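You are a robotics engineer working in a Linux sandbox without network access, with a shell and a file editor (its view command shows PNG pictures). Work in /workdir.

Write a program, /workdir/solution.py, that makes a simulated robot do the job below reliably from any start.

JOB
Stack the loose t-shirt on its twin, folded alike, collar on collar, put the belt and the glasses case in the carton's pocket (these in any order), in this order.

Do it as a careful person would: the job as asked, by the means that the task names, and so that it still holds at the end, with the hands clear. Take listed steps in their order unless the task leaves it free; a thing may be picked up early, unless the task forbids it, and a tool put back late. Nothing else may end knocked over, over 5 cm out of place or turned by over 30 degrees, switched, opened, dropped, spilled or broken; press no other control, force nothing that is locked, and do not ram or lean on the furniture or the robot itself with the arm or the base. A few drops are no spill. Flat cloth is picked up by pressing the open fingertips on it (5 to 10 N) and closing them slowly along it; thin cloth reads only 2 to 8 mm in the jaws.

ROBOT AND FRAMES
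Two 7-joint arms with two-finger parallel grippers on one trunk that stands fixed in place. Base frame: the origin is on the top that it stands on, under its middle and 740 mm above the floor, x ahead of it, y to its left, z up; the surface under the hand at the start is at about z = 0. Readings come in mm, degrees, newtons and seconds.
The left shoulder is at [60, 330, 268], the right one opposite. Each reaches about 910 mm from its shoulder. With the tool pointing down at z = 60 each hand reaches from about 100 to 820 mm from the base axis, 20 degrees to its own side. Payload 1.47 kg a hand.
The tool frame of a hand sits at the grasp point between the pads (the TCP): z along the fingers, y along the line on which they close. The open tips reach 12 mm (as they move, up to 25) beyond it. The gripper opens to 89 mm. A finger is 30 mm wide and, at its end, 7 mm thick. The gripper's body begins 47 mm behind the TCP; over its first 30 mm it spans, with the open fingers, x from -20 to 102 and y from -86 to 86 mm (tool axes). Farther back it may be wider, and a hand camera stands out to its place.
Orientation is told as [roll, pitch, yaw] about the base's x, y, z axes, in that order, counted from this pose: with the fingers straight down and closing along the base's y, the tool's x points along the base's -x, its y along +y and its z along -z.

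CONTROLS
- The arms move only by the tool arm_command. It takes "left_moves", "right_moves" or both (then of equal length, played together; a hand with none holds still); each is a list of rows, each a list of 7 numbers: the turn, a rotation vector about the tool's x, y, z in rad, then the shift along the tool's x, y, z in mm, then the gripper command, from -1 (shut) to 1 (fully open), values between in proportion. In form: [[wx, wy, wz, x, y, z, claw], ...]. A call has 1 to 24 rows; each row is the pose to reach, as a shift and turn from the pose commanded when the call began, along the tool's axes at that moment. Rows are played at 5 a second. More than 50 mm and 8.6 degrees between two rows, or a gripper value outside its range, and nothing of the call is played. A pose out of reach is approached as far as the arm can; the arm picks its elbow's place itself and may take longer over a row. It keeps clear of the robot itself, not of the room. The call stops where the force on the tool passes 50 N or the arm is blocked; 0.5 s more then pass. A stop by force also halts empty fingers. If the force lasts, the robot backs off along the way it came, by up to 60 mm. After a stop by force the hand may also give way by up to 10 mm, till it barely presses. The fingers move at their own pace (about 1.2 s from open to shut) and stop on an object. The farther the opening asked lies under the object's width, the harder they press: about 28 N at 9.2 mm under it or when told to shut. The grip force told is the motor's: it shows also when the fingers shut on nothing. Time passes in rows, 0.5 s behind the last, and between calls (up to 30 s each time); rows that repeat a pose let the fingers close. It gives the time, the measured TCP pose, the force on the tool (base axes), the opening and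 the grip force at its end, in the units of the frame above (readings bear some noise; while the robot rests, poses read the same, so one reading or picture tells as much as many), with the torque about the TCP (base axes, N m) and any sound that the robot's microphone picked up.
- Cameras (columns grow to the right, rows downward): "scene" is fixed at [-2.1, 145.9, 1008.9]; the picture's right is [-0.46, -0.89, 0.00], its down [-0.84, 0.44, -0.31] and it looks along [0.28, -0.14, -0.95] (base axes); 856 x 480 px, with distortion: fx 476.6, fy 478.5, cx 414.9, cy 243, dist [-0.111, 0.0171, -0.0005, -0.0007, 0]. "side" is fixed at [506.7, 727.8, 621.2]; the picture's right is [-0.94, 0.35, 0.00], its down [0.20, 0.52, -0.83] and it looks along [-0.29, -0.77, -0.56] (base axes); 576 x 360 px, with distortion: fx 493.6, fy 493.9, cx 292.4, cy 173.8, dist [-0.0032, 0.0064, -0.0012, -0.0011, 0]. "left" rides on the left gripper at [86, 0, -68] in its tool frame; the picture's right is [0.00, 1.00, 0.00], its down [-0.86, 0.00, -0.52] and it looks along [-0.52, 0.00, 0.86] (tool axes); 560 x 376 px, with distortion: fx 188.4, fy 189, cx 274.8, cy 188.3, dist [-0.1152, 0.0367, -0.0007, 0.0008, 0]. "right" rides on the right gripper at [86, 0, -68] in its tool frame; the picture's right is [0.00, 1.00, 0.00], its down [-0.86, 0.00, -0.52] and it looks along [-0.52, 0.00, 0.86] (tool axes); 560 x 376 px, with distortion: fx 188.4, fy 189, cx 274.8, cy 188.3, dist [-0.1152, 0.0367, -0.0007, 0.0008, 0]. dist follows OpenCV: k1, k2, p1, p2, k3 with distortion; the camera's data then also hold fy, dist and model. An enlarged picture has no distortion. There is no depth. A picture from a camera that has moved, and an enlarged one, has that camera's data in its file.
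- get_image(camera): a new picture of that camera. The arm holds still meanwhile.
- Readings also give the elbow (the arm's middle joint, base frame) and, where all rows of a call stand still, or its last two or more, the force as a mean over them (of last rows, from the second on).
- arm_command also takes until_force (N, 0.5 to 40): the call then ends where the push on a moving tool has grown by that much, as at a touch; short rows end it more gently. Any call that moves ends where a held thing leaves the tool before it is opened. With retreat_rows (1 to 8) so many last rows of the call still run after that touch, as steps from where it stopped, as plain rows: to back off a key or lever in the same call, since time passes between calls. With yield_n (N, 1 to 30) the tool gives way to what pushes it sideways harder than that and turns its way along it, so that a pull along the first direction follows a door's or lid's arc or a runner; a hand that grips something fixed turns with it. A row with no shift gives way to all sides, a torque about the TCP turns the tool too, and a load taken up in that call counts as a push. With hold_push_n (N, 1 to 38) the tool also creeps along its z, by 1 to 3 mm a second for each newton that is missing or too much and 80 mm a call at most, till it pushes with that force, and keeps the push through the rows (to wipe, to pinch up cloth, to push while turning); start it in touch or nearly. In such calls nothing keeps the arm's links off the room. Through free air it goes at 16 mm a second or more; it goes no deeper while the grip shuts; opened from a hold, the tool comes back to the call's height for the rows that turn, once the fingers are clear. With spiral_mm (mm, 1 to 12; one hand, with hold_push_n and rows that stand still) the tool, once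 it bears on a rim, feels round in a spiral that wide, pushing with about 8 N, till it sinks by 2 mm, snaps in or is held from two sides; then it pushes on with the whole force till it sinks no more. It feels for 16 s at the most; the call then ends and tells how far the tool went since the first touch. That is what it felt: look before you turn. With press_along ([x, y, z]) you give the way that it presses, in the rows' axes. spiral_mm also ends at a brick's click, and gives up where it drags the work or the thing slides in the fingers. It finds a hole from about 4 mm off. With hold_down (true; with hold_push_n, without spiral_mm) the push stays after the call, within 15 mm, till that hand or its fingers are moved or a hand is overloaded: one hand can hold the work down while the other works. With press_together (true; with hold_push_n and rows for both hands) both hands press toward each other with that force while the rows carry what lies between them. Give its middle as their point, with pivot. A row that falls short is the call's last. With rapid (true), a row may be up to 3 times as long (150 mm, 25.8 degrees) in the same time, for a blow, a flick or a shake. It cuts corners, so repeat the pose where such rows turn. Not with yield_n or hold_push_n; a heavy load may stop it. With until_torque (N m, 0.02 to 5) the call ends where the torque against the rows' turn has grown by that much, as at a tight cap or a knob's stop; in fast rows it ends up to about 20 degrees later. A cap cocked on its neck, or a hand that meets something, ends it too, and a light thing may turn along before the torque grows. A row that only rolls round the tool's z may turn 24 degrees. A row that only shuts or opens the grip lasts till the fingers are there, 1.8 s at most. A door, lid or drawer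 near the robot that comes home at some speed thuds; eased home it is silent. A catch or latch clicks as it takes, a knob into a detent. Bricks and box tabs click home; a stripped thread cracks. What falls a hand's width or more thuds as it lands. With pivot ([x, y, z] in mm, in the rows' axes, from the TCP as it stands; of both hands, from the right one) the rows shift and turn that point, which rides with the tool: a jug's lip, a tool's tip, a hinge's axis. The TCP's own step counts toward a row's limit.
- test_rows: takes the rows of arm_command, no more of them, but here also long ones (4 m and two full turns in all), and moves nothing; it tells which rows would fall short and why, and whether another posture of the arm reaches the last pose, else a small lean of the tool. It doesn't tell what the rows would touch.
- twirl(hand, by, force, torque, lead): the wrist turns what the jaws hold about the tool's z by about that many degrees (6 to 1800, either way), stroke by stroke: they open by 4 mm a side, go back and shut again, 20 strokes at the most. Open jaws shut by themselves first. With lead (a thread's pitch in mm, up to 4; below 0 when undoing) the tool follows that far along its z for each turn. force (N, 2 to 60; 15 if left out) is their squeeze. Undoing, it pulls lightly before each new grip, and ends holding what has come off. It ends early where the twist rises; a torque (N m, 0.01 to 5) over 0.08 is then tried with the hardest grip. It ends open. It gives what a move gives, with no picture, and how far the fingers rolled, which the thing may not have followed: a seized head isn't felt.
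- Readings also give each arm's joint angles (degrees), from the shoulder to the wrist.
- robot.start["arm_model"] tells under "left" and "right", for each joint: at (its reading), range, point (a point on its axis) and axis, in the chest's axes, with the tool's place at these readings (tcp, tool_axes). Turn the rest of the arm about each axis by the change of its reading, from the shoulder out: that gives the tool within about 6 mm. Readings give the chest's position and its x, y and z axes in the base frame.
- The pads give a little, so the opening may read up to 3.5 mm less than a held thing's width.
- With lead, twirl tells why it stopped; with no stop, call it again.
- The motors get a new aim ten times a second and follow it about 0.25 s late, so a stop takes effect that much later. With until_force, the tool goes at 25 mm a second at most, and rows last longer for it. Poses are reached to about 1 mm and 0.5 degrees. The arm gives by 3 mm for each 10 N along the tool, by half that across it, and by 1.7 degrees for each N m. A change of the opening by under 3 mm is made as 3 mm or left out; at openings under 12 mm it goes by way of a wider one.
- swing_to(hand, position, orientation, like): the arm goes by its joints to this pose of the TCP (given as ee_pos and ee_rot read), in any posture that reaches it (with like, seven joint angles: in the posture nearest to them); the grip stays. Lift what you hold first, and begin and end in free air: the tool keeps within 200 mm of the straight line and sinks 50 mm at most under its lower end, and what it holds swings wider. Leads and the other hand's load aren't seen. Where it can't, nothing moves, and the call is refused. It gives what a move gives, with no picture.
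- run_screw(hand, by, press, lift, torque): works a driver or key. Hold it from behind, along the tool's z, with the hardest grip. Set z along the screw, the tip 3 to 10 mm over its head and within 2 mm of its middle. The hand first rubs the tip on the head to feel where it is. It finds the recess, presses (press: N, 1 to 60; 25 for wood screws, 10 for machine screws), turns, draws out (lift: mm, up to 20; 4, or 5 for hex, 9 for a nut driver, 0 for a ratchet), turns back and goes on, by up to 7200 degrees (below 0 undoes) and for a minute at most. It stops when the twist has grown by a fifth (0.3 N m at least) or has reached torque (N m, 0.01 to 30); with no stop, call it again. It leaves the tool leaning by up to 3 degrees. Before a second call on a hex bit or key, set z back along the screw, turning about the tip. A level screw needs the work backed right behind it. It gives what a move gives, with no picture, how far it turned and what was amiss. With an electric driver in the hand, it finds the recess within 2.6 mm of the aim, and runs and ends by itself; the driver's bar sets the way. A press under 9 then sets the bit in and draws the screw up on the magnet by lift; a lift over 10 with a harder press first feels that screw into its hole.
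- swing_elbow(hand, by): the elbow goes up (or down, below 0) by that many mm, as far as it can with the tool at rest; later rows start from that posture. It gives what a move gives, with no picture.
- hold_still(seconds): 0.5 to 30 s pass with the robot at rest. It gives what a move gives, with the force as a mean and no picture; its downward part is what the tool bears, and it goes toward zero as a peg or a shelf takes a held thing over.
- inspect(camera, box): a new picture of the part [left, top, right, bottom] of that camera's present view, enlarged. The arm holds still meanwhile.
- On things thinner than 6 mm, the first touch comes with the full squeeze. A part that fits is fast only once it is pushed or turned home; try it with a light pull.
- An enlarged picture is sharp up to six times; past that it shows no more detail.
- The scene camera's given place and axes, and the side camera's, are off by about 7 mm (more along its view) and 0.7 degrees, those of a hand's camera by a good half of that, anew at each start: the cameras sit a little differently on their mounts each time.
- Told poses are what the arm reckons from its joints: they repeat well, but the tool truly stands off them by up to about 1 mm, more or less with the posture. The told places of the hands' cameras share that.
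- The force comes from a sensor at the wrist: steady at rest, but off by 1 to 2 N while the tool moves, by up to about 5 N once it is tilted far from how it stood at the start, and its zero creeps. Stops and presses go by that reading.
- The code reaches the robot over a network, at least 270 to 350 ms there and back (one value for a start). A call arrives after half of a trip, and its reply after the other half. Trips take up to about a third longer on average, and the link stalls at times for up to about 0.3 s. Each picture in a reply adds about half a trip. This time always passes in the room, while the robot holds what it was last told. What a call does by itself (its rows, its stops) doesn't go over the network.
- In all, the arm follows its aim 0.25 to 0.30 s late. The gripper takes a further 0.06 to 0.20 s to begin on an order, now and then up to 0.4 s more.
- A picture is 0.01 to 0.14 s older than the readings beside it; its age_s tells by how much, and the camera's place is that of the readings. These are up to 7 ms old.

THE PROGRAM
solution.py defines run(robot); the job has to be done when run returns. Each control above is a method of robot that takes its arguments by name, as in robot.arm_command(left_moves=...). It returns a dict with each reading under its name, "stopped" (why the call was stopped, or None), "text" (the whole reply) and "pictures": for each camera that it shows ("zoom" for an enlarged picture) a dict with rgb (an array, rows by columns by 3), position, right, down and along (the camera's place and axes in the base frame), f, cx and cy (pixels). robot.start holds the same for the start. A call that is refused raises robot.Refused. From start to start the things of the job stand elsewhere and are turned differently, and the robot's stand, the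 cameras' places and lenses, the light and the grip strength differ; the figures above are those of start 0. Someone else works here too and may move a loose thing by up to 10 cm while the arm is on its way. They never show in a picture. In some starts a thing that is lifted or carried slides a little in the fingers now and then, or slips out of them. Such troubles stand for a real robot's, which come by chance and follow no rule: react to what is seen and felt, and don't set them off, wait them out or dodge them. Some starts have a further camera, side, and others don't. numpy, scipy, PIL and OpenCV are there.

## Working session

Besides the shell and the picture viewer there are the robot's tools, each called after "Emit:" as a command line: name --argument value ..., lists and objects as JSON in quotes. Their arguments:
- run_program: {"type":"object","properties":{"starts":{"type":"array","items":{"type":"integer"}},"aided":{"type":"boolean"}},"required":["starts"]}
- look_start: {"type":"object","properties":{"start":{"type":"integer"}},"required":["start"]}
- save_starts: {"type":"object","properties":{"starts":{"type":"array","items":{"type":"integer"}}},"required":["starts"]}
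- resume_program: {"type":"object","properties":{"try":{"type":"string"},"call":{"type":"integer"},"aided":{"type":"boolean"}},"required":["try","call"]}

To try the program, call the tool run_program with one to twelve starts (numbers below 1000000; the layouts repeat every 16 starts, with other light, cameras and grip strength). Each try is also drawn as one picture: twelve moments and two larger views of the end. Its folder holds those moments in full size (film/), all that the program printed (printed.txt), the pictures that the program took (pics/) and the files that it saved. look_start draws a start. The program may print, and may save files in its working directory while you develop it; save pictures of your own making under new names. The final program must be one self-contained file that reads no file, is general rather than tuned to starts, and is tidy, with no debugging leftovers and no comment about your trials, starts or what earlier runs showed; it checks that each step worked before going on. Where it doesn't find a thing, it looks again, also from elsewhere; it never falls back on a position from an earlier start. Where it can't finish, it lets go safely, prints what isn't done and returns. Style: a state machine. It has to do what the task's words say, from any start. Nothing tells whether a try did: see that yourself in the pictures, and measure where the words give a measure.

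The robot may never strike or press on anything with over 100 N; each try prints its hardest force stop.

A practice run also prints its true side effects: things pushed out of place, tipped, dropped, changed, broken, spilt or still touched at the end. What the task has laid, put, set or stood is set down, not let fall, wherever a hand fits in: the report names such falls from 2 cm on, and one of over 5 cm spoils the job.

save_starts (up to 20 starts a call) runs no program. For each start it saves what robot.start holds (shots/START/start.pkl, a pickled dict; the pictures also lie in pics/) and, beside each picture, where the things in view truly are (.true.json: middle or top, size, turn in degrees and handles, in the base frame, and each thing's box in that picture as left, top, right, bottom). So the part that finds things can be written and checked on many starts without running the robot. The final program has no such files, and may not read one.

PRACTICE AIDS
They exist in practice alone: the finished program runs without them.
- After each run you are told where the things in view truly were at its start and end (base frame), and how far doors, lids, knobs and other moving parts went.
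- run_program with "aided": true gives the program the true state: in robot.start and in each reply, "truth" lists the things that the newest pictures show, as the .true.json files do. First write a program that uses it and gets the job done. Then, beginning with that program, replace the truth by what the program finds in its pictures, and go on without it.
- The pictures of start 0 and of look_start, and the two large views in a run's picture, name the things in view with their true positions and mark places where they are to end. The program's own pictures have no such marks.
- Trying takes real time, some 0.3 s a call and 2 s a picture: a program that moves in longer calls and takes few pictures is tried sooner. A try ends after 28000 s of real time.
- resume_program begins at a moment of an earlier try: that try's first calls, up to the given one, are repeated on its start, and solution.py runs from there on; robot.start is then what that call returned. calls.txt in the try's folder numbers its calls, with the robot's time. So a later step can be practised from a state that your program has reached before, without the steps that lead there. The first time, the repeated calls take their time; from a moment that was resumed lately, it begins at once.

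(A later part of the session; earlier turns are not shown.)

View /tmp/b.png

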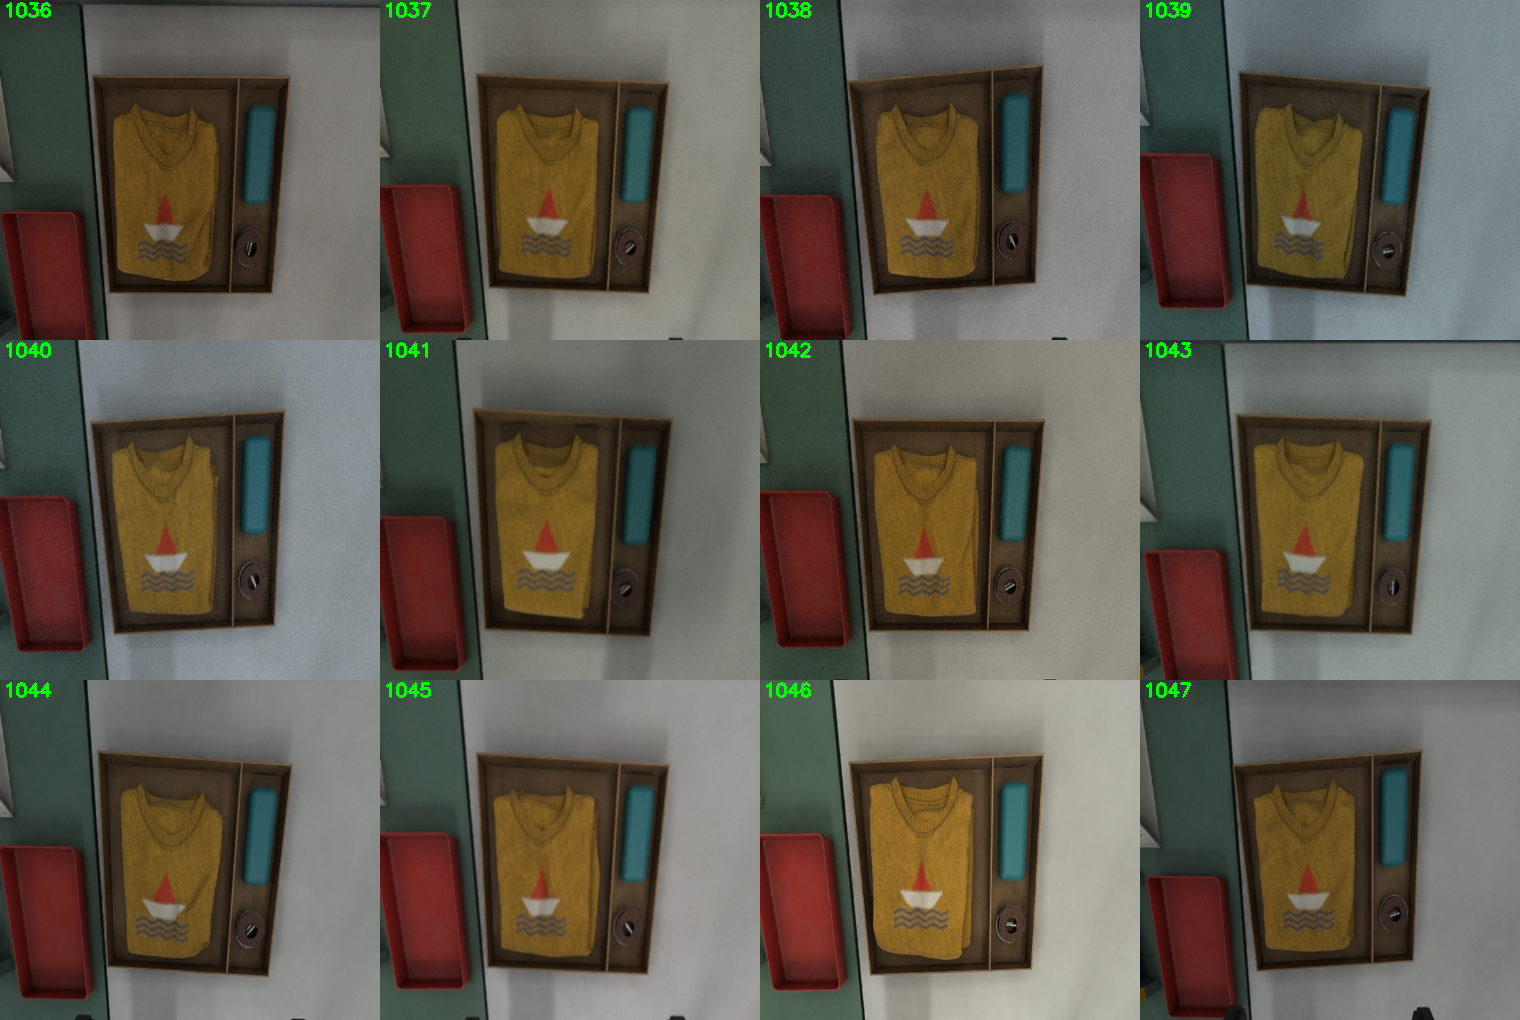

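View /workdir/runs/038_start1036/film.png

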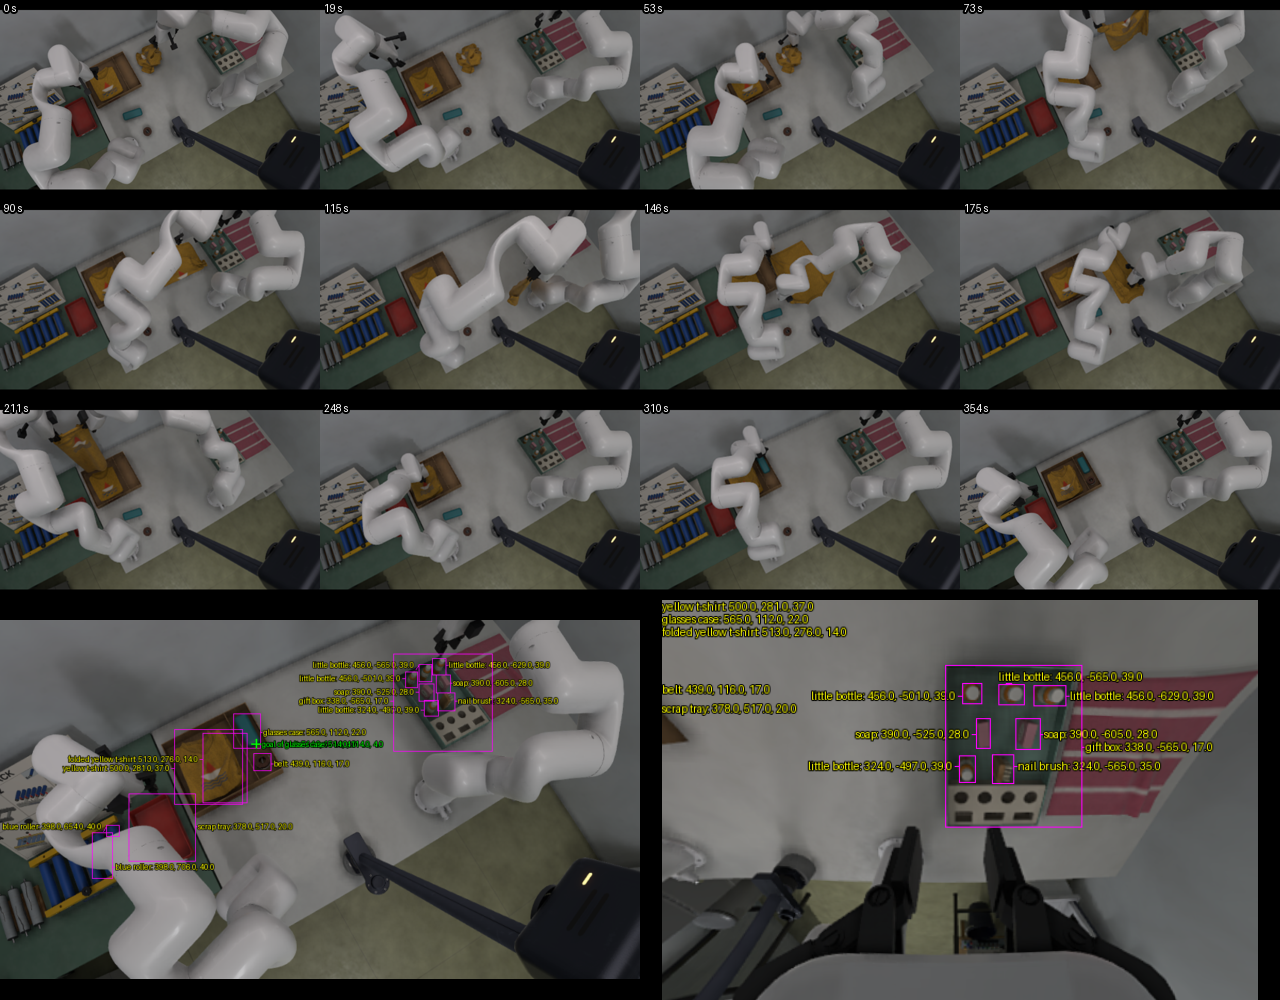

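```bash
cd /workdir && wc -l solution.py && sed -n 1,12p solution.py && grep -nE "LOG|open\(|pickle|truth|start [0-9]|TODO|debug|print\(" solution.py; sed -n 315,470p solution.py
```

```text
1208 solution.py
"""Folds the loose t-shirt, stacks it on its twin, then puts the glasses case and the belt in the carton's pocket.

Everything is found with the hands' cameras. Lengths are in mm and angles in degrees, in the base frame.
"""
from collections import Counter
from contextlib import suppress

import cv2
import numpy as np
from scipy.spatial.transform import Rotation

HANDS = ("left", "right")
1188:            print("Not done: the t-shirt is not stacked neatly on its twin.")
1191:                print("Not done: the %s is not in the pocket." % kind.name)
1202:                print("%s: %s" % (state.__name__, mishap))
    depth = np.maximum(p @ camera["along"], 1e-3)
    x, y = p @ camera["right"] / depth, p @ camera["down"] / depth
    if "dist" in camera:
        k1, k2, p1, p2, k3 = camera["dist"]
        r = np.minimum(x * x + y * y, 3.0)
        x, y = x * k + 2 * p1 * x * y + p2 * (r + 2 * x * x), y * k + p1 * (r + 2 * y * y) + 2 * p2 * x * y
    return np.stack([camera["f"] * x + camera["cx"], camera.get("fy", camera["f"]) * y + camera["cy"]], -1)


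class Frame:
    """A place and a heading on the table; local coordinates are (ahead, to the left)."""

    def __init__(self, origin, angle):
        self.origin, self.angle = np.array(origin[:2], float), float(angle)
        self.ahead, self.left = heading(angle), heading(angle + 90)

    def point(self, ahead, left):
        return self.origin + ahead * self.ahead + left * self.left

    def local(self, points):
        return (np.asarray(points)[..., :2] - self.origin) @ np.stack([self.ahead, self.left], -1)


class Box(Frame):
    """The smallest rectangle round some points, headed as near to the given angle as it can be."""

    def __init__(self, points, angle=0):
        tilt = cv2.minAreaRect(np.asarray(points, np.float32))[2]
        super().__init__((0, 0), angle + wrap(tilt - angle, 90))
        local = self.local(points)
        self.origin = self.point(*(local.min(0) + local.max(0)) / 2)
        self.size = np.ptp(local, axis=0)
        self.outline = points

    def gap(self, points):
        """How far points lie outside of the rectangle; below 0 inside."""
        over = np.abs(self.local(points)) - self.size / 2
        return np.linalg.norm(np.maximum(over, 0), axis=-1) + np.minimum(over.max(-1), 0)


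def area(outline):
    return cv2.contourArea(outline.astype(np.float32))


def disc(size):
    return cv2.getStructuringElement(cv2.MORPH_ELLIPSE, (size, size))


def grown(mask, size):
    return cv2.dilate(mask.astype(np.uint8), disc(size)) > 0


def table_colour(rgb):
    rgb = cv2.GaussianBlur(rgb.astype(np.float32), (0, 0), 1).reshape(-1, 3)
    pale = rgb[(np.ptp(rgb, axis=1) < 0.3 * rgb.max(1)) & (rgb.max(1) < 250)]
    return np.median(pale[pale.sum(1) >= np.median(pale.sum(1))], axis=0)


class Plan:
    """A picture redrawn as the level plane at height z seen from above, a pixel to the millimetre."""

    def __init__(self, camera, white, middle, half, z):
        rows, columns = (np.arange(-h, h + 1) + int(m) for m, h in zip(middle, half))
        self.xy = np.stack(np.meshgrid(rows, columns, indexing="ij"), -1).astype(float)
        points = np.insert(self.xy.reshape(-1, 2), 2, z, axis=1)
        pixels = project(camera, points).astype(np.float32).reshape(self.xy.shape)
        self.seen = ((pixels > 1) & (pixels < np.array(camera["rgb"].shape[1::-1]) - 2)).all(-1)
        rgb = cv2.remap(camera["rgb"], pixels, None, cv2.INTER_LINEAR).astype(np.float32)
        r, g, b = np.moveaxis(cv2.GaussianBlur(rgb, (0, 0), 1) / white, -1, 0)
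        self.light = (r + g + b) / 3
        red, yellow = (r - g) / (r + g + 0.02), (g - b) / (g + b + 0.02)
        self.shirt = (yellow > 0.3) & (red > 0) & (red < 0.3) & (self.light > 0.18)
        self.card = (red > 0.06) & (red < 0.2) & (yellow > 0.8 * red) & (yellow < 0.3)
        self.sail = (red > 0.32) & (self.light > 0.25)
        self.teal = (red < -0.15) & (yellow < 0.01) & (yellow > 0.35 * red)
        self.leather = (red > 0.06) & (red < 0.25) & (yellow > 0.1 * red) & (yellow < 0.75 * red)
        self.coloured = (np.hypot(red, yellow) > 0.06) & (self.light > 0.15)

    def outlines(self, mask, least, join=1, trim=3):
        """Outlines of the mask's patches, largest first, with gaps joined and narrow spurs trimmed."""
        mask = cv2.morphologyEx(mask.astype(np.uint8), cv2.MORPH_CLOSE, disc(join))
        cv2.drawContours(mask, cv2.findContours(mask, cv2.RETR_EXTERNAL, cv2.CHAIN_APPROX_NONE)[0], -1, 1, -1)
        mask = cv2.morphologyEx(mask, cv2.MORPH_OPEN, disc(trim))
        found = [self.xy[c[:, 0, 1], c[:, 0, 0]]
                 for c in cv2.findContours(mask, cv2.RETR_EXTERNAL, cv2.CHAIN_APPROX_NONE)[0]]
        return sorted((c for c in found if area(c) > least), key=area, reverse=True)

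    def pixels(self, points):
        index = np.round(points - self.xy[0, 0]).astype(int)
        return tuple(np.clip(index, 0, np.array(self.seen.shape) - 1).T)

    def whole(self, outline):
        inner = cv2.erode(self.seen.astype(np.uint8), disc(9), borderValue=0)
        return bool(inner[self.pixels(outline)].all())

    def within(self, outline):
        corners = np.round(outline - self.xy[0, 0]).astype(np.int32)[:, ::-1]
        return cv2.fillPoly(np.zeros(self.seen.shape, np.uint8), [corners], 1) > 0


def find_carton(plan):
    """Cloth may hang over the carton, and small things may stand against it."""
    bare = plan.card & ~grown(cv2.morphologyEx(plan.shirt.astype(np.uint8), cv2.MORPH_OPEN, disc(9)), 9)
    for outline in plan.outlines(plan.card | plan.shirt, 60000, join=5, trim=61):
        parts = plan.outlines(bare & grown(plan.within(outline), 5), 1500, trim=9)
        if parts:
            box = Box(np.vstack(parts))
            if np.abs(box.size - CARTON).max() < 30 and plan.whole(box.outline):
                return box


def find_wall(plan):
    """The wall behind the table meets it in a dark line."""
    light = np.percentile(plan.light, 70, axis=1).astype(np.float32)[:, None]
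    dip = cv2.morphologyEx(light, cv2.MORPH_BLACKHAT, np.ones((61, 1), np.uint8))
    return plan.xy[np.argmax(dip), 0, 0] - 10 if dip.max() > 0.04 else plan.xy[-1, 0, 0]


def find_case(plan):
    for outline in plan.outlines(plan.teal, 2500, join=7, trim=9):
        box = Box(outline)
        if box.size[1] > box.size[0]:
            box = Box(outline, box.angle + 90)
        if 100 < box.size[0] < 170 and 30 < box.size[1] < 85:
            return box


def find_belt(plan):
    for outline in plan.outlines(plan.leather, 1200, join=13, trim=21):
        box = Box(outline)
        if box.size.min() > 38 and box.size.max() < 90:
            return box


CARTON = np.array([281.0, 324.0])
RIM = 45.0
POCKET_INSET = 43.0
HALF_BODY = 159.0
POSTS = [(np.array([0.0, 0.0]), 45), (np.array([60.0, 330.0]), 55)]
PARK = {"left": (380, 440, 300), "right": (380, -470, 300)}
LOOKOUTS = [(500, 330), (450, -100), (450, 620), (330, 100)]
CREASE_AT_SLEEVE, CREASE_AT_HEM = 93, 82
SHAPES = [((285, 345), (122e3, 150e3)), ((210, 266), (92e3, 120e3)), ((130, 215), (60e3, 88e3))]
SHORT_HANG = [(560, 340), (635, 320), (635, 265), (505, 145), (395, 55), (305, 13)]
LONG_HANG = [(560, 405), (635, 390), (505, 245), (395, 122), (292, 13)]
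SHOULDERS_APART = 132
PRINT_TO_COLLAR = 126
MOST_STEPS, MOST_MISHAPS = 120, 10


class Case:
    """Too wide for the fingers to follow into the pocket: held high near one end, it lands on the other end."""
    name, find = "glasses case", staticmethod(find_case)
    length, width, height = 125, 50, 36
    grip, off_middle, dip, release = 16.5, 35, 12, 38
```

```bash
cd /workdir && sed -n 535,600p solution.py && sed -n 705,1035p solution.py
```

```text
        end = Box(outline[ahead > ahead.max() - 200], angle)
        super().__init__(end.point(end.size[0] / 2 - 2, 0), end.angle)
        self.outline, self.width = outline, end.size[1]
        self.length = -self.local(outline)[:, 0].min() - 2
        self.area = area(outline)
        self.print_up = (plan.sail & plan.within(outline)).sum() > 150

    def lies_like(self, other):
        return norm(self.outline.mean(0) - other.outline.mean(0)) < 12 and abs(self.area / other.area - 1) < 0.06

    def edge(self, back, side):
        """How far the cloth reaches to that side, so far behind the far edge."""
        local = self.local(self.outline)
        return (side * local[np.abs(local[:, 0] + back) < 12, 1]).max()

    def middle(self, back):
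        return self.point(-back, (self.edge(back, 1) - self.edge(back, -1)) / 2)

    def neck(self):
        """The middle between the collar's two tips, which stand out at the near end."""
        hull = cv2.convexHull(self.outline.astype(np.float32))[:, 0]
        spans = [(a + b) / 2 for a, b in zip(hull, np.roll(hull, 1, axis=0))
                 if 70 < norm(a - b) < 125 and self.local([a, b])[:, 0].max() < 35 - self.length
                 and abs(self.local((a + b) / 2)[1]) < 70]
        return max(spans, key=lambda p: np.linalg.norm(self.outline - p, axis=1).min(), default=None)

    def centre(self, side):
        """Moves the frame onto the shirt's own middle line, going by the neck and a side that is not folded yet."""
        waist = self.point(-60, side * (self.edge(60, side) - HALF_BODY))
        neck = self.neck()
        turn = 0 if neck is None else np.clip(bearing(waist - neck) - self.angle, -5, 5)
        super().__init__(waist + 60 * heading(self.angle + turn), self.angle + turn)

    def sides_folded(self):
        """How many sides are folded in; None unless the shirt lies smooth and face down."""
        if self.print_up or not 400 < self.length < 465:
            return None
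        hem = self.edge(25, 1) + self.edge(25, -1)
        for count, (widths, areas) in enumerate(SHAPES):
            if widths[0] < hem < widths[1] and areas[0] < self.area < areas[1]:
                return count

    def hem_corners(self):
        angle = 0
        for _ in range(3):
            left, right = (self.outline[np.argmax(self.outline @ heading(angle + turn))] for turn in (45, -45))
            angle = bearing(left - right) - 90
        return left, right

    def far_edge(self):
        """How far apart the two far corners are, and how far the edge between them strays from straight."""
        left, right = self.hem_corners()
        local = Frame((left + right) / 2, bearing(left - right) - 90).local(self.outline)
        edge = local[(local[:, 0] > -60) & (np.abs(local[:, 1]) < 110), 0]
        return norm(left - right), np.abs(edge).max() if len(edge) > 150 else np.inf

    def ends_broad(self):
        width, stray = self.far_edge()
        depth = min(corner[0] for corner in self.hem_corners()) - self.outline[:, 0].min()
        return width > 220 and (stray < 15 or depth > 230)

    def shows_hem(self):
        width, stray = self.far_edge()
        return 270 < width < 350 and stray < 30 and self.area > 74000


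        """The step that suits the shirt best; one that changes nothing, time after time, gives way to the next best."""
        steps, folded = [], self.shirt.sides_folded()
        if folded is not None:
            self.open_out = self.draw_out
            steps.append((self.fold_first_side, self.fold_second_side, self.fetch_carton)[folded])
        if self.shirt.shows_hem() and self.open_out != self.lay_again:
            steps.append(self.flatten)
        steps += [self.open_out, self.spread if self.open_out == self.draw_out else self.draw_out]
        return steps[self.unchanged // 3 % len(steps)]

    # Laying the shirt out

    def tip_of(self, angle):
        """A place just inside the corner of the cloth that reaches farthest that way, with room for the fingers."""
        cloth = self.plan.xy[self.plan.within(self.shirt.outline)]
        in_lane = (cloth[:, 1] > self.low + 25) & (cloth[:, 0] < self.arms.wall - 50)
        cloth = cloth[in_lane & (self.carton.gap(cloth) > 32)]
        corner = cloth[np.argmax(cloth @ heading(angle))]
        return cloth[np.linalg.norm(cloth - corner, axis=1) < 30].mean(0)

    def spread(self):
        """Takes the two ends that lie farthest apart: the cuffs of the heap, or the ends of a trailed shirt."""
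        angle = max(range(20, 161, 2), key=lambda a: np.ptp(self.shirt.outline @ heading(a)))
        self.stretch(self.tip_of(angle - 19), self.tip_of(angle + 199), SHORT_HANG)
        self.open_out = self.spread_from_cuff
        return self.read_shirt

    def spread_from_cuff(self):
        """Held by a cuff and the opposite hem corner, the shirt trails its other cuff, nearer to that corner."""
        left, right, cuff = self.tip_of(115), self.tip_of(-115), self.tip_of(0)
        if not self.shirt.ends_broad():
            left, right = (cuff, right) if norm(cuff - left) < norm(cuff - right) else (left, cuff)
        self.stretch(left, right, LONG_HANG)
        return self.read_shirt

    def stretch(self, left, right, way):
        """Lifts the shirt by two places, pulls it taut between them and lays it down along way, points of (x, z)."""
        arms = self.arms
        grip = {"left": arms.grip_pose("left", left, 45), "right": arms.grip_pose("right", right, 0)}
        arms.move({"left": [dict(tip=(380, left[1] + 180, 230), yaw=grip["left"][0], lean=(0, 0))],
                   "right": [dict(tip=at(right - 50, 200), yaw=grip["right"][0], lean=(0, 0))]})
        arms.pinch({"right": (right, *grip["right"], None)}, 36)
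        if norm(left - right) < 270 and right[1] > self.lane - 150:
            arms.carry({"right": [dict(tip=at(right - (20, 90), 25), lean=(0, 0))]})
        arms.pinch({"left": (left, *grip["left"], None)}, 36)
        self.open_out = self.draw_out

        def pair(x, z):
            return {h: dict(tip=(x, self.lane + SIDE[h] * half, z), yaw=90 * SIDE[h], lean=(0, 0)) for h in HANDS}

        half = max(144, norm(left - right) // 16 * 8)
        arms.carry({h: [dict(tip=at(arms.tip(h), 100)), pair(520, 270)[h], pair(*way[0])[h]] for h in HANDS})
        while half < 250 and arms.tension() < (2.5 if half < 208 else 0.6):
            half += 8
            arms.carry({h: [pair(*way[0])[h]] for h in HANDS})
        half = min(half - 2 - arms.tension(), 230)
        arms.carry({h: [pair(*point)[h] for point in way] for h in HANDS})
        arms.let_go(HANDS, 30, 150)
        self.shirt_at, self.shirt_angle = np.array([420, self.lane]), 0

    def trail(self, h):
        """Hangs the shirt from one hand and trails it across the free lane, toward that hand's side."""
        high = min(self.lane + 265, self.carton.outline[:, 1].min())
        middle, half = (self.low + high) / 2, (high - self.low) / 2
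        start = np.array([510, middle - SIDE[h] * max(half - 160, 0)])
        end = np.array([290, middle + SIDE[h] * (half - 50)])
        way = [at(self.arms.tip(h), 525), *[at(start, 525)] * 6]
        way += [at(start + (end - start) * part, z) for part, z in ((0.33, 390), (0.75, 60), (1, 20))]
        self.arms.carry({h: [dict(tip=tip, yaw=180, lean=(0, 0)) for tip in way]})
        self.arms.let_go([h], 36, 150)
        self.shirt_at, self.shirt_angle = (start + end) / 2, 0

    def pick_and_trail(self, h, place, then, top=3):
        arms = self.arms
        yaw, lean = arms.grip_pose(h, place, 0)
        self.park("right" if h == "left" else "left")
        arms.go(h, at(place - (40, 0), 200), yaw=yaw, lean=(0, 0))
        arms.pinch({h: (place, yaw, lean, None)}, 36, top=top)
        self.open_out, self.laid = then, False
        arms.carry({h: [dict(tip=at(arms.tip(h), 120), lean=(0, 0))]})
        self.trail(h)
        return self.read_shirt

    def draw_out(self):
        """Trails a tangled shirt by its far end, so that it lies stretched from one corner to the opposite one."""
        h = "left" if self.tip_of(0)[1] > self.shirt_at[1] else "right"
        return self.pick_and_trail(h, self.tip_of(45 * SIDE[h]), self.spread)

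    def lay_again(self):
        """A hem that is tucked under falls free when the shirt hangs from its sleeves."""
        if self.shirt.print_up:
            return self.turn_over
        self.stretch(self.tip_of(self.shirt.angle + 112), self.tip_of(self.shirt.angle - 112), LONG_HANG)
        return self.read_shirt

    def turn_over(self):
        """With its left hem corner trailed to the right, the shirt gets spread out the other way up."""
        return self.pick_and_trail("right", self.tip_of(45), self.spread)

    def take_back(self):
        """Takes a shirt that does not lie neatly off its twin again."""
        return self.pick_and_trail("left", self.twin().point(40, 40), self.draw_out, RIM)

    def flatten(self):
        """Hangs the shirt from its hem corners and lays it face down, collar first."""
        arms = self.arms
        left, right = self.shirt.hem_corners()
        hem = Frame((left + right) / 2, bearing(left - right) - 90)
        half = norm(left - right) / 2 - 19
        place = {h: hem.point(-12, SIDE[h] * half) for h in HANDS}
        grip = {h: arms.grip_pose(h, place[h], hem.angle) for h in HANDS}
        arms.move({h: [dict(tip=at(place[h] - (40, 0), 170), yaw=grip[h][0], lean=(0, 0))] for h in HANDS})
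        arms.pinch({h: (place[h], *grip[h], None) for h in HANDS}, 30)
        self.open_out = self.spread
        angle = np.clip(-self.lane / 10, -20, 20)
        bed = Frame((605, self.lane + 4.4 * angle), angle)

        def over(h, ahead, z):
            return dict(tip=at(bed.point(ahead, SIDE[h] * half), z), yaw=grip[h][0] + angle - hem.angle)

        arms.carry({h: [dict(tip=at(place[h] - (60, 0), 130), lean=(0, 0)), over(h, -230, 380), over(h, -280, 465)]
                    for h in HANDS})
        arms.carry({h: [over(h, -470, 455)] * 9 for h in HANDS})
        way = [(-380, 390), (-200, 205), (-95, 95), (-35, 30), (-18, 20)]
        arms.carry({h: [over(h, ahead, z) for ahead, z in way] for h in HANDS})
        arms.let_go(HANDS)
        self.shirt_at, self.shirt_angle, self.open_out = bed.point(-200, 0), angle, self.lay_again
        return self.read_shirt

    # Folding

    def fold_side(self, side, holds, bed=None):
        """Folds one side over; with bed, draws the shirt there first. holds: hand -> (way from the hem, crease)."""
        arms, body = self.arms, self.shirt
        place = {h: body.point(-back, side * min(body.edge(back, side) - 11, 200)) for h, (back, _) in holds.items()}
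        grip = {h: arms.grip_pose(h, place[h], body.angle + 90) for h in HANDS}
        for h in HANDS:
            if h == "right":
                arms.swing(h, (min(place[h][0], 450), place[h][1] - 30, 230), grip[h][0])
            arms.go(h, at(place[h] - (20, 0), 170), yaw=grip[h][0], lean=(0, 0))
        arms.pinch({h: (place[h], *grip[h], -side * body.left) for h in HANDS}, 34)
        held = {h: body.local(arms.tip(h)) for h in HANDS}
        if bed:
            drawn = {h: bed.point(*held[h]) - side * bed.left * 22 for h in HANDS}
            arms.carry({h: [dict(tip=at(arms.tip(h), 23), lean=(0, 0)),
                            dict(tip=at((arms.tip(h)[:2] + drawn[h]) / 2, 58)),
                            dict(tip=at(drawn[h], 58), yaw=grip[h][0] + bed.angle - body.angle)] for h in HANDS}, 20)
            body = Frame(bed.point(0, -side * 14), bed.angle)
        paths = {}
        for h, (_, crease) in holds.items():
            start, end = body.point(*held[h]), body.point(held[h][0], side * (2 * crease + 20) - held[h][1])
            lean = grip[h][1] * (bed is None)
            height, last = max(0.8 * (abs(held[h][1]) - crease), 0 if bed else 40), 15 + 0.2 * norm(lean)
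            paths[h] = [dict(tip=at(start + (end - start) * (1 - np.cos(np.pi * p)) / 2,
                                    height * np.sin(np.pi * p) + 5 + (last - 5) * p),
                             lean=lean - side * body.left * 16 * p) for p in np.arange(4 if bed else 1, 9) / 8]
        arms.carry(paths, 25)
        self.shirt_at, self.shirt_angle = body.point(-215, 0), body.angle
        arms.slide_off(HANDS, -side * body.left, 26, 42, 0)
        return self.read_shirt

    def fold_first_side(self):
        near, far = HANDS[::-1] if self.side > 0 else HANDS
        self.shirt.centre(self.side)
        bed = Frame((min(610, self.arms.wall - 75), self.line), 0)
        holds = {near: (self.shirt.length - 92, CREASE_AT_SLEEVE), far: (20, CREASE_AT_HEM)}
        return self.fold_side(self.side, holds, bed)

    def fold_second_side(self):
        """Makes up for half of what the first side came out too wide or too narrow."""
        shirt = self.shirt
        near, far = HANDS[::-1] if self.side > 0 else HANDS
        shirt.centre(-self.side)
        folded = [shirt.edge(back, self.side) for back in (shirt.length - 92, 60)]
        more = np.clip(np.subtract((CREASE_AT_SLEEVE, CREASE_AT_HEM + 4), folded), -12, 12) / 2
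        holds = {near: (shirt.length - 92, CREASE_AT_SLEEVE + more[0]), far: (20, CREASE_AT_HEM + more[1])}
        return self.fold_side(-self.side, holds)

    def abreast(self, h, xy, angle):
        """The yaw that turns the hand's camera away from the other hand."""
        azimuth = self.arms.azimuth(h, xy)
        return azimuth + SIDE[h] * min((SIDE[h] * (angle - azimuth) - 180) % 360 + 90, 338)

    # Stacking

    def pocket(self):
        return Frame(self.carton.point(0, POCKET_INSET - CARTON[1] / 2), self.carton.angle)

    def twin(self):
        return Frame(self.carton.point(*self.twin_place), self.carton.angle)

    def slide_carton(self, goal):
        """Slides the carton by the outer wall of its pocket."""
        arms = self.arms
        wall, shift = self.carton.point(0, 2 - CARTON[1] / 2), goal - self.carton.origin
        arms.move({"left": [dict(tip=at(wall, 150), yaw=self.carton.angle + 180, lean=(0, 0), opening=30)]})
        z = arms.feel_down("left", 20)
        if z > RIM - 10:
            raise Trouble("the fingers did not get round the carton's wall")
        arms.go("left", opening=0)
        arms.go("left", at(wall + shift, z), step=20)
        self.carton.origin = goal
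        arms.let_go(["left"], 24, 130)
        self.see_carton()

    def fetch_carton(self):
        """Draws the carton nearer if the right hand could not reach the pile."""
        self.see_carton()
        room = self.carton.outline[:, 1].min() - self.shirt.outline[:, 1].max() - 18
        excess = min(self.twin().origin[1] - 270, room)
        if excess > 35:
            self.slide_carton(self.carton.origin - (0, excess))
            return self.read_shirt
        return self.lift_strip

    def lift_strip(self):
        """Pinches the shoulders side by side and lifts them until the strip hangs."""
        arms, shirt = self.arms, self.shirt
        collar, neck = shirt.middle(shirt.length - 60), shirt.neck()
        collar = shirt.point(-shirt.length, shirt.local(collar if neck is None else (collar + neck) / 2)[1])
        strip = Frame(collar, bearing(shirt.middle(100) - collar))

        def over(h, ahead, z, aside=0):
            place = strip.point(ahead, SIDE[h] * (SHOULDERS_APART / 2 + aside))
            return dict(tip=at(place, z), yaw=self.abreast(h, place, strip.angle), lean=(0, 0))

        grip = {h: over(h, 38, 0) for h in HANDS}
        for h in HANDS:
            arms.swing(h, **over(h, 38, 150, 60))
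        arms.pinch({h: (grip[h]["tip"][:2], grip[h]["yaw"], np.zeros(2), strip.ahead) for h in HANDS}, 56, 8, 5)
        way = [(80, 70), (186, 215), (284, 380), (294, 450)]
        arms.carry({h: [over(h, *point) for point in way] for h in HANDS}, 35)
        self.visits["land_strip"] = self.visits["stroke"] = self.visits["pat"] = self.askew = 0
        return self.land_strip

    def over_pile(self, *way, toe=0, apart=SHOULDERS_APART, aside=0):
        """Paths for both hands, side by side over the twin. way: points of (ahead, height, lean)."""
        twin = self.twin()

        def over(h, ahead, z, lean=0):
            return dict(tip=at(twin.point(ahead, aside + SIDE[h] * apart / 2), z),
                        yaw=twin.angle - SIDE[h] * (90 + toe), lean=lean * twin.ahead)

        return {h: [over(h, *point) for point in way] for h in HANDS}

    def land_strip(self):
        """Trails the strip's lower half onto the twin. A shallow slope and cupping the strip keep its flaps shut."""
        cupped = dict(toe=18, apart=SHOULDERS_APART - 18, aside=-self.askew)
        hold = dict(toe=6) if self.visits["land_strip"] == 1 else cupped
        self.arms.carry(self.over_pile(*[(92, 445)] * 10, **hold), 25)
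        way = [(92, 402), (44, 388), (-14, 358), (-65, 320), (-91, 286), (-109, 210)]
        self.arms.carry(self.over_pile(*way, **hold), 25)
        return self.check_landing

    def check_landing(self):
        """An open flap, or a strip that hangs askew, sticks out over the twin's side; then the strip goes up again."""
        twin, at_hem, at_waist = self.twin(), 0, {}
        for h in HANDS:
            plan = self.eyes[h].close(twin.point(35, 0), (120, 160), 32)
            ahead, aside = twin.local(plan.outlines(plan.shirt, 5000)[0]).T
            over, near = np.abs(aside) - self.twin_size[1] / 2, SIDE[h] * aside > 0
            at_hem = max(at_hem, over[ahead > np.where(near, 0, 45)].max())
            at_waist[h] = over[near & (np.abs(ahead + 48) < 28)].max(initial=0)
        if max(at_hem, *at_waist.values()) > 14 and self.visits["land_strip"] < 3:
            self.askew = np.clip(self.askew + (at_waist["left"] - at_waist["right"]) / 2, -12, 12)
            self.arms.carry(self.over_pile((-50, 300), (50, 400), (92, 445), toe=18))
            return self.land_strip
        return self.fold_over

    def fold_over(self):
        """Folds the upper half over the lower one, which brings the collar onto the twin's."""
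        self.laid = True
        self.arms.carry(self.over_pile((-61, 183), (-21, 146), (-1, 100, 7), (17, 52, 14)), 25)
        self.arms.slide_off(HANDS, self.twin().ahead, 30, 40, 14)
        return self.stroke

    def stroke(self):
        """Turns a collar that has curled back forward again, passing just above the cloth that lies flat."""
        self.arms.move({h: [dict(above, opening=0), {}, behind]
                        for h, (above, behind) in self.over_pile((-5, 110, 10), (0, 60, 10)).items()})
        self.arms.move(self.over_pile((85, 60, 14), (115, 75, 14)), 15)
        self.arms.move(self.over_pile((115, 120)))
        self.arms.move(self.over_pile((30, 230), apart=250))
        return self.check_stack

    def check_stack(self):
        """The pile has to be of the twin's size, with the print smooth on top and the collar lying out flat."""
        self.see_carton()
        plan, twin = self.plan, self.twin()
        outline = plan.outlines(plan.shirt, 20000)[0]
        local = twin.local(outline)
        over, larger = (np.abs(local) - self.twin_size / 2).max(), (np.ptp(local, axis=0) - self.twin_size).max()
        sail = plan.xy[plan.sail & plan.within(outline)]
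        neck = Shirt(plan, outline, twin.angle + 180).neck()
        curl = np.inf if neck is None or len(sail) < 150 else PRINT_TO_COLLAR - (neck - sail.mean(0)) @ twin.ahead
        if over < 45 and curl > 6 and self.visits["stroke"] < 2:
            for h, (above,) in self.over_pile((30, 230), apart=250).items():
                self.arms.swing(h, **above)
            return self.stroke
        if over < 45 and not self.visits["pat"]:
            return self.pat
        self.neat = curl < 10 and over < 25 and larger < 32 and len(sail) > 0.7 * self.sail_area
        self.stacked = self.neat or self.visits["take_back"] >= 2
        return self.return_carton

    def pat(self):
        """Pats the pile flat along its middle, its fold and its shoulders."""
        arms, twin = self.arms, self.twin()
        for ahead, opening in ((40, 0), (10, 0), (-20, 0), (-50, 0), (-90, 0), (-90, 88), (30, 88)):
            above = dict(tip=at(twin.point(ahead, 0), 85), yaw=twin.angle + 180, lean=(0, 0), opening=opening)
            arms.move({"left": [above, {}, {}]})
            arms.feel_down("left", 10, 8)
            arms.rise(["left"], 85)
        return self.check_stack

    def return_carton(self):
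        if norm(self.carton.origin - self.home) > 15:
            self.see_carton()
            self.slide_carton(self.home)
            return self.return_carton
        if not self.stacked:
            return self.take_back if self.laid else self.read_shirt
        return self.check_pocket if self.kind else self.find_thing

    # Filling the pocket

    def find_thing(self):
        self.arms.inner = 118
        self.kind = next(kind for kind in (Case, Belt) if kind not in self.stowed)
        y = self.carton.origin[1]
        spots = [(350, y - 60), (330, y - 260), (330, y + 120), (480, y - 100), (450, y - 450)]
```

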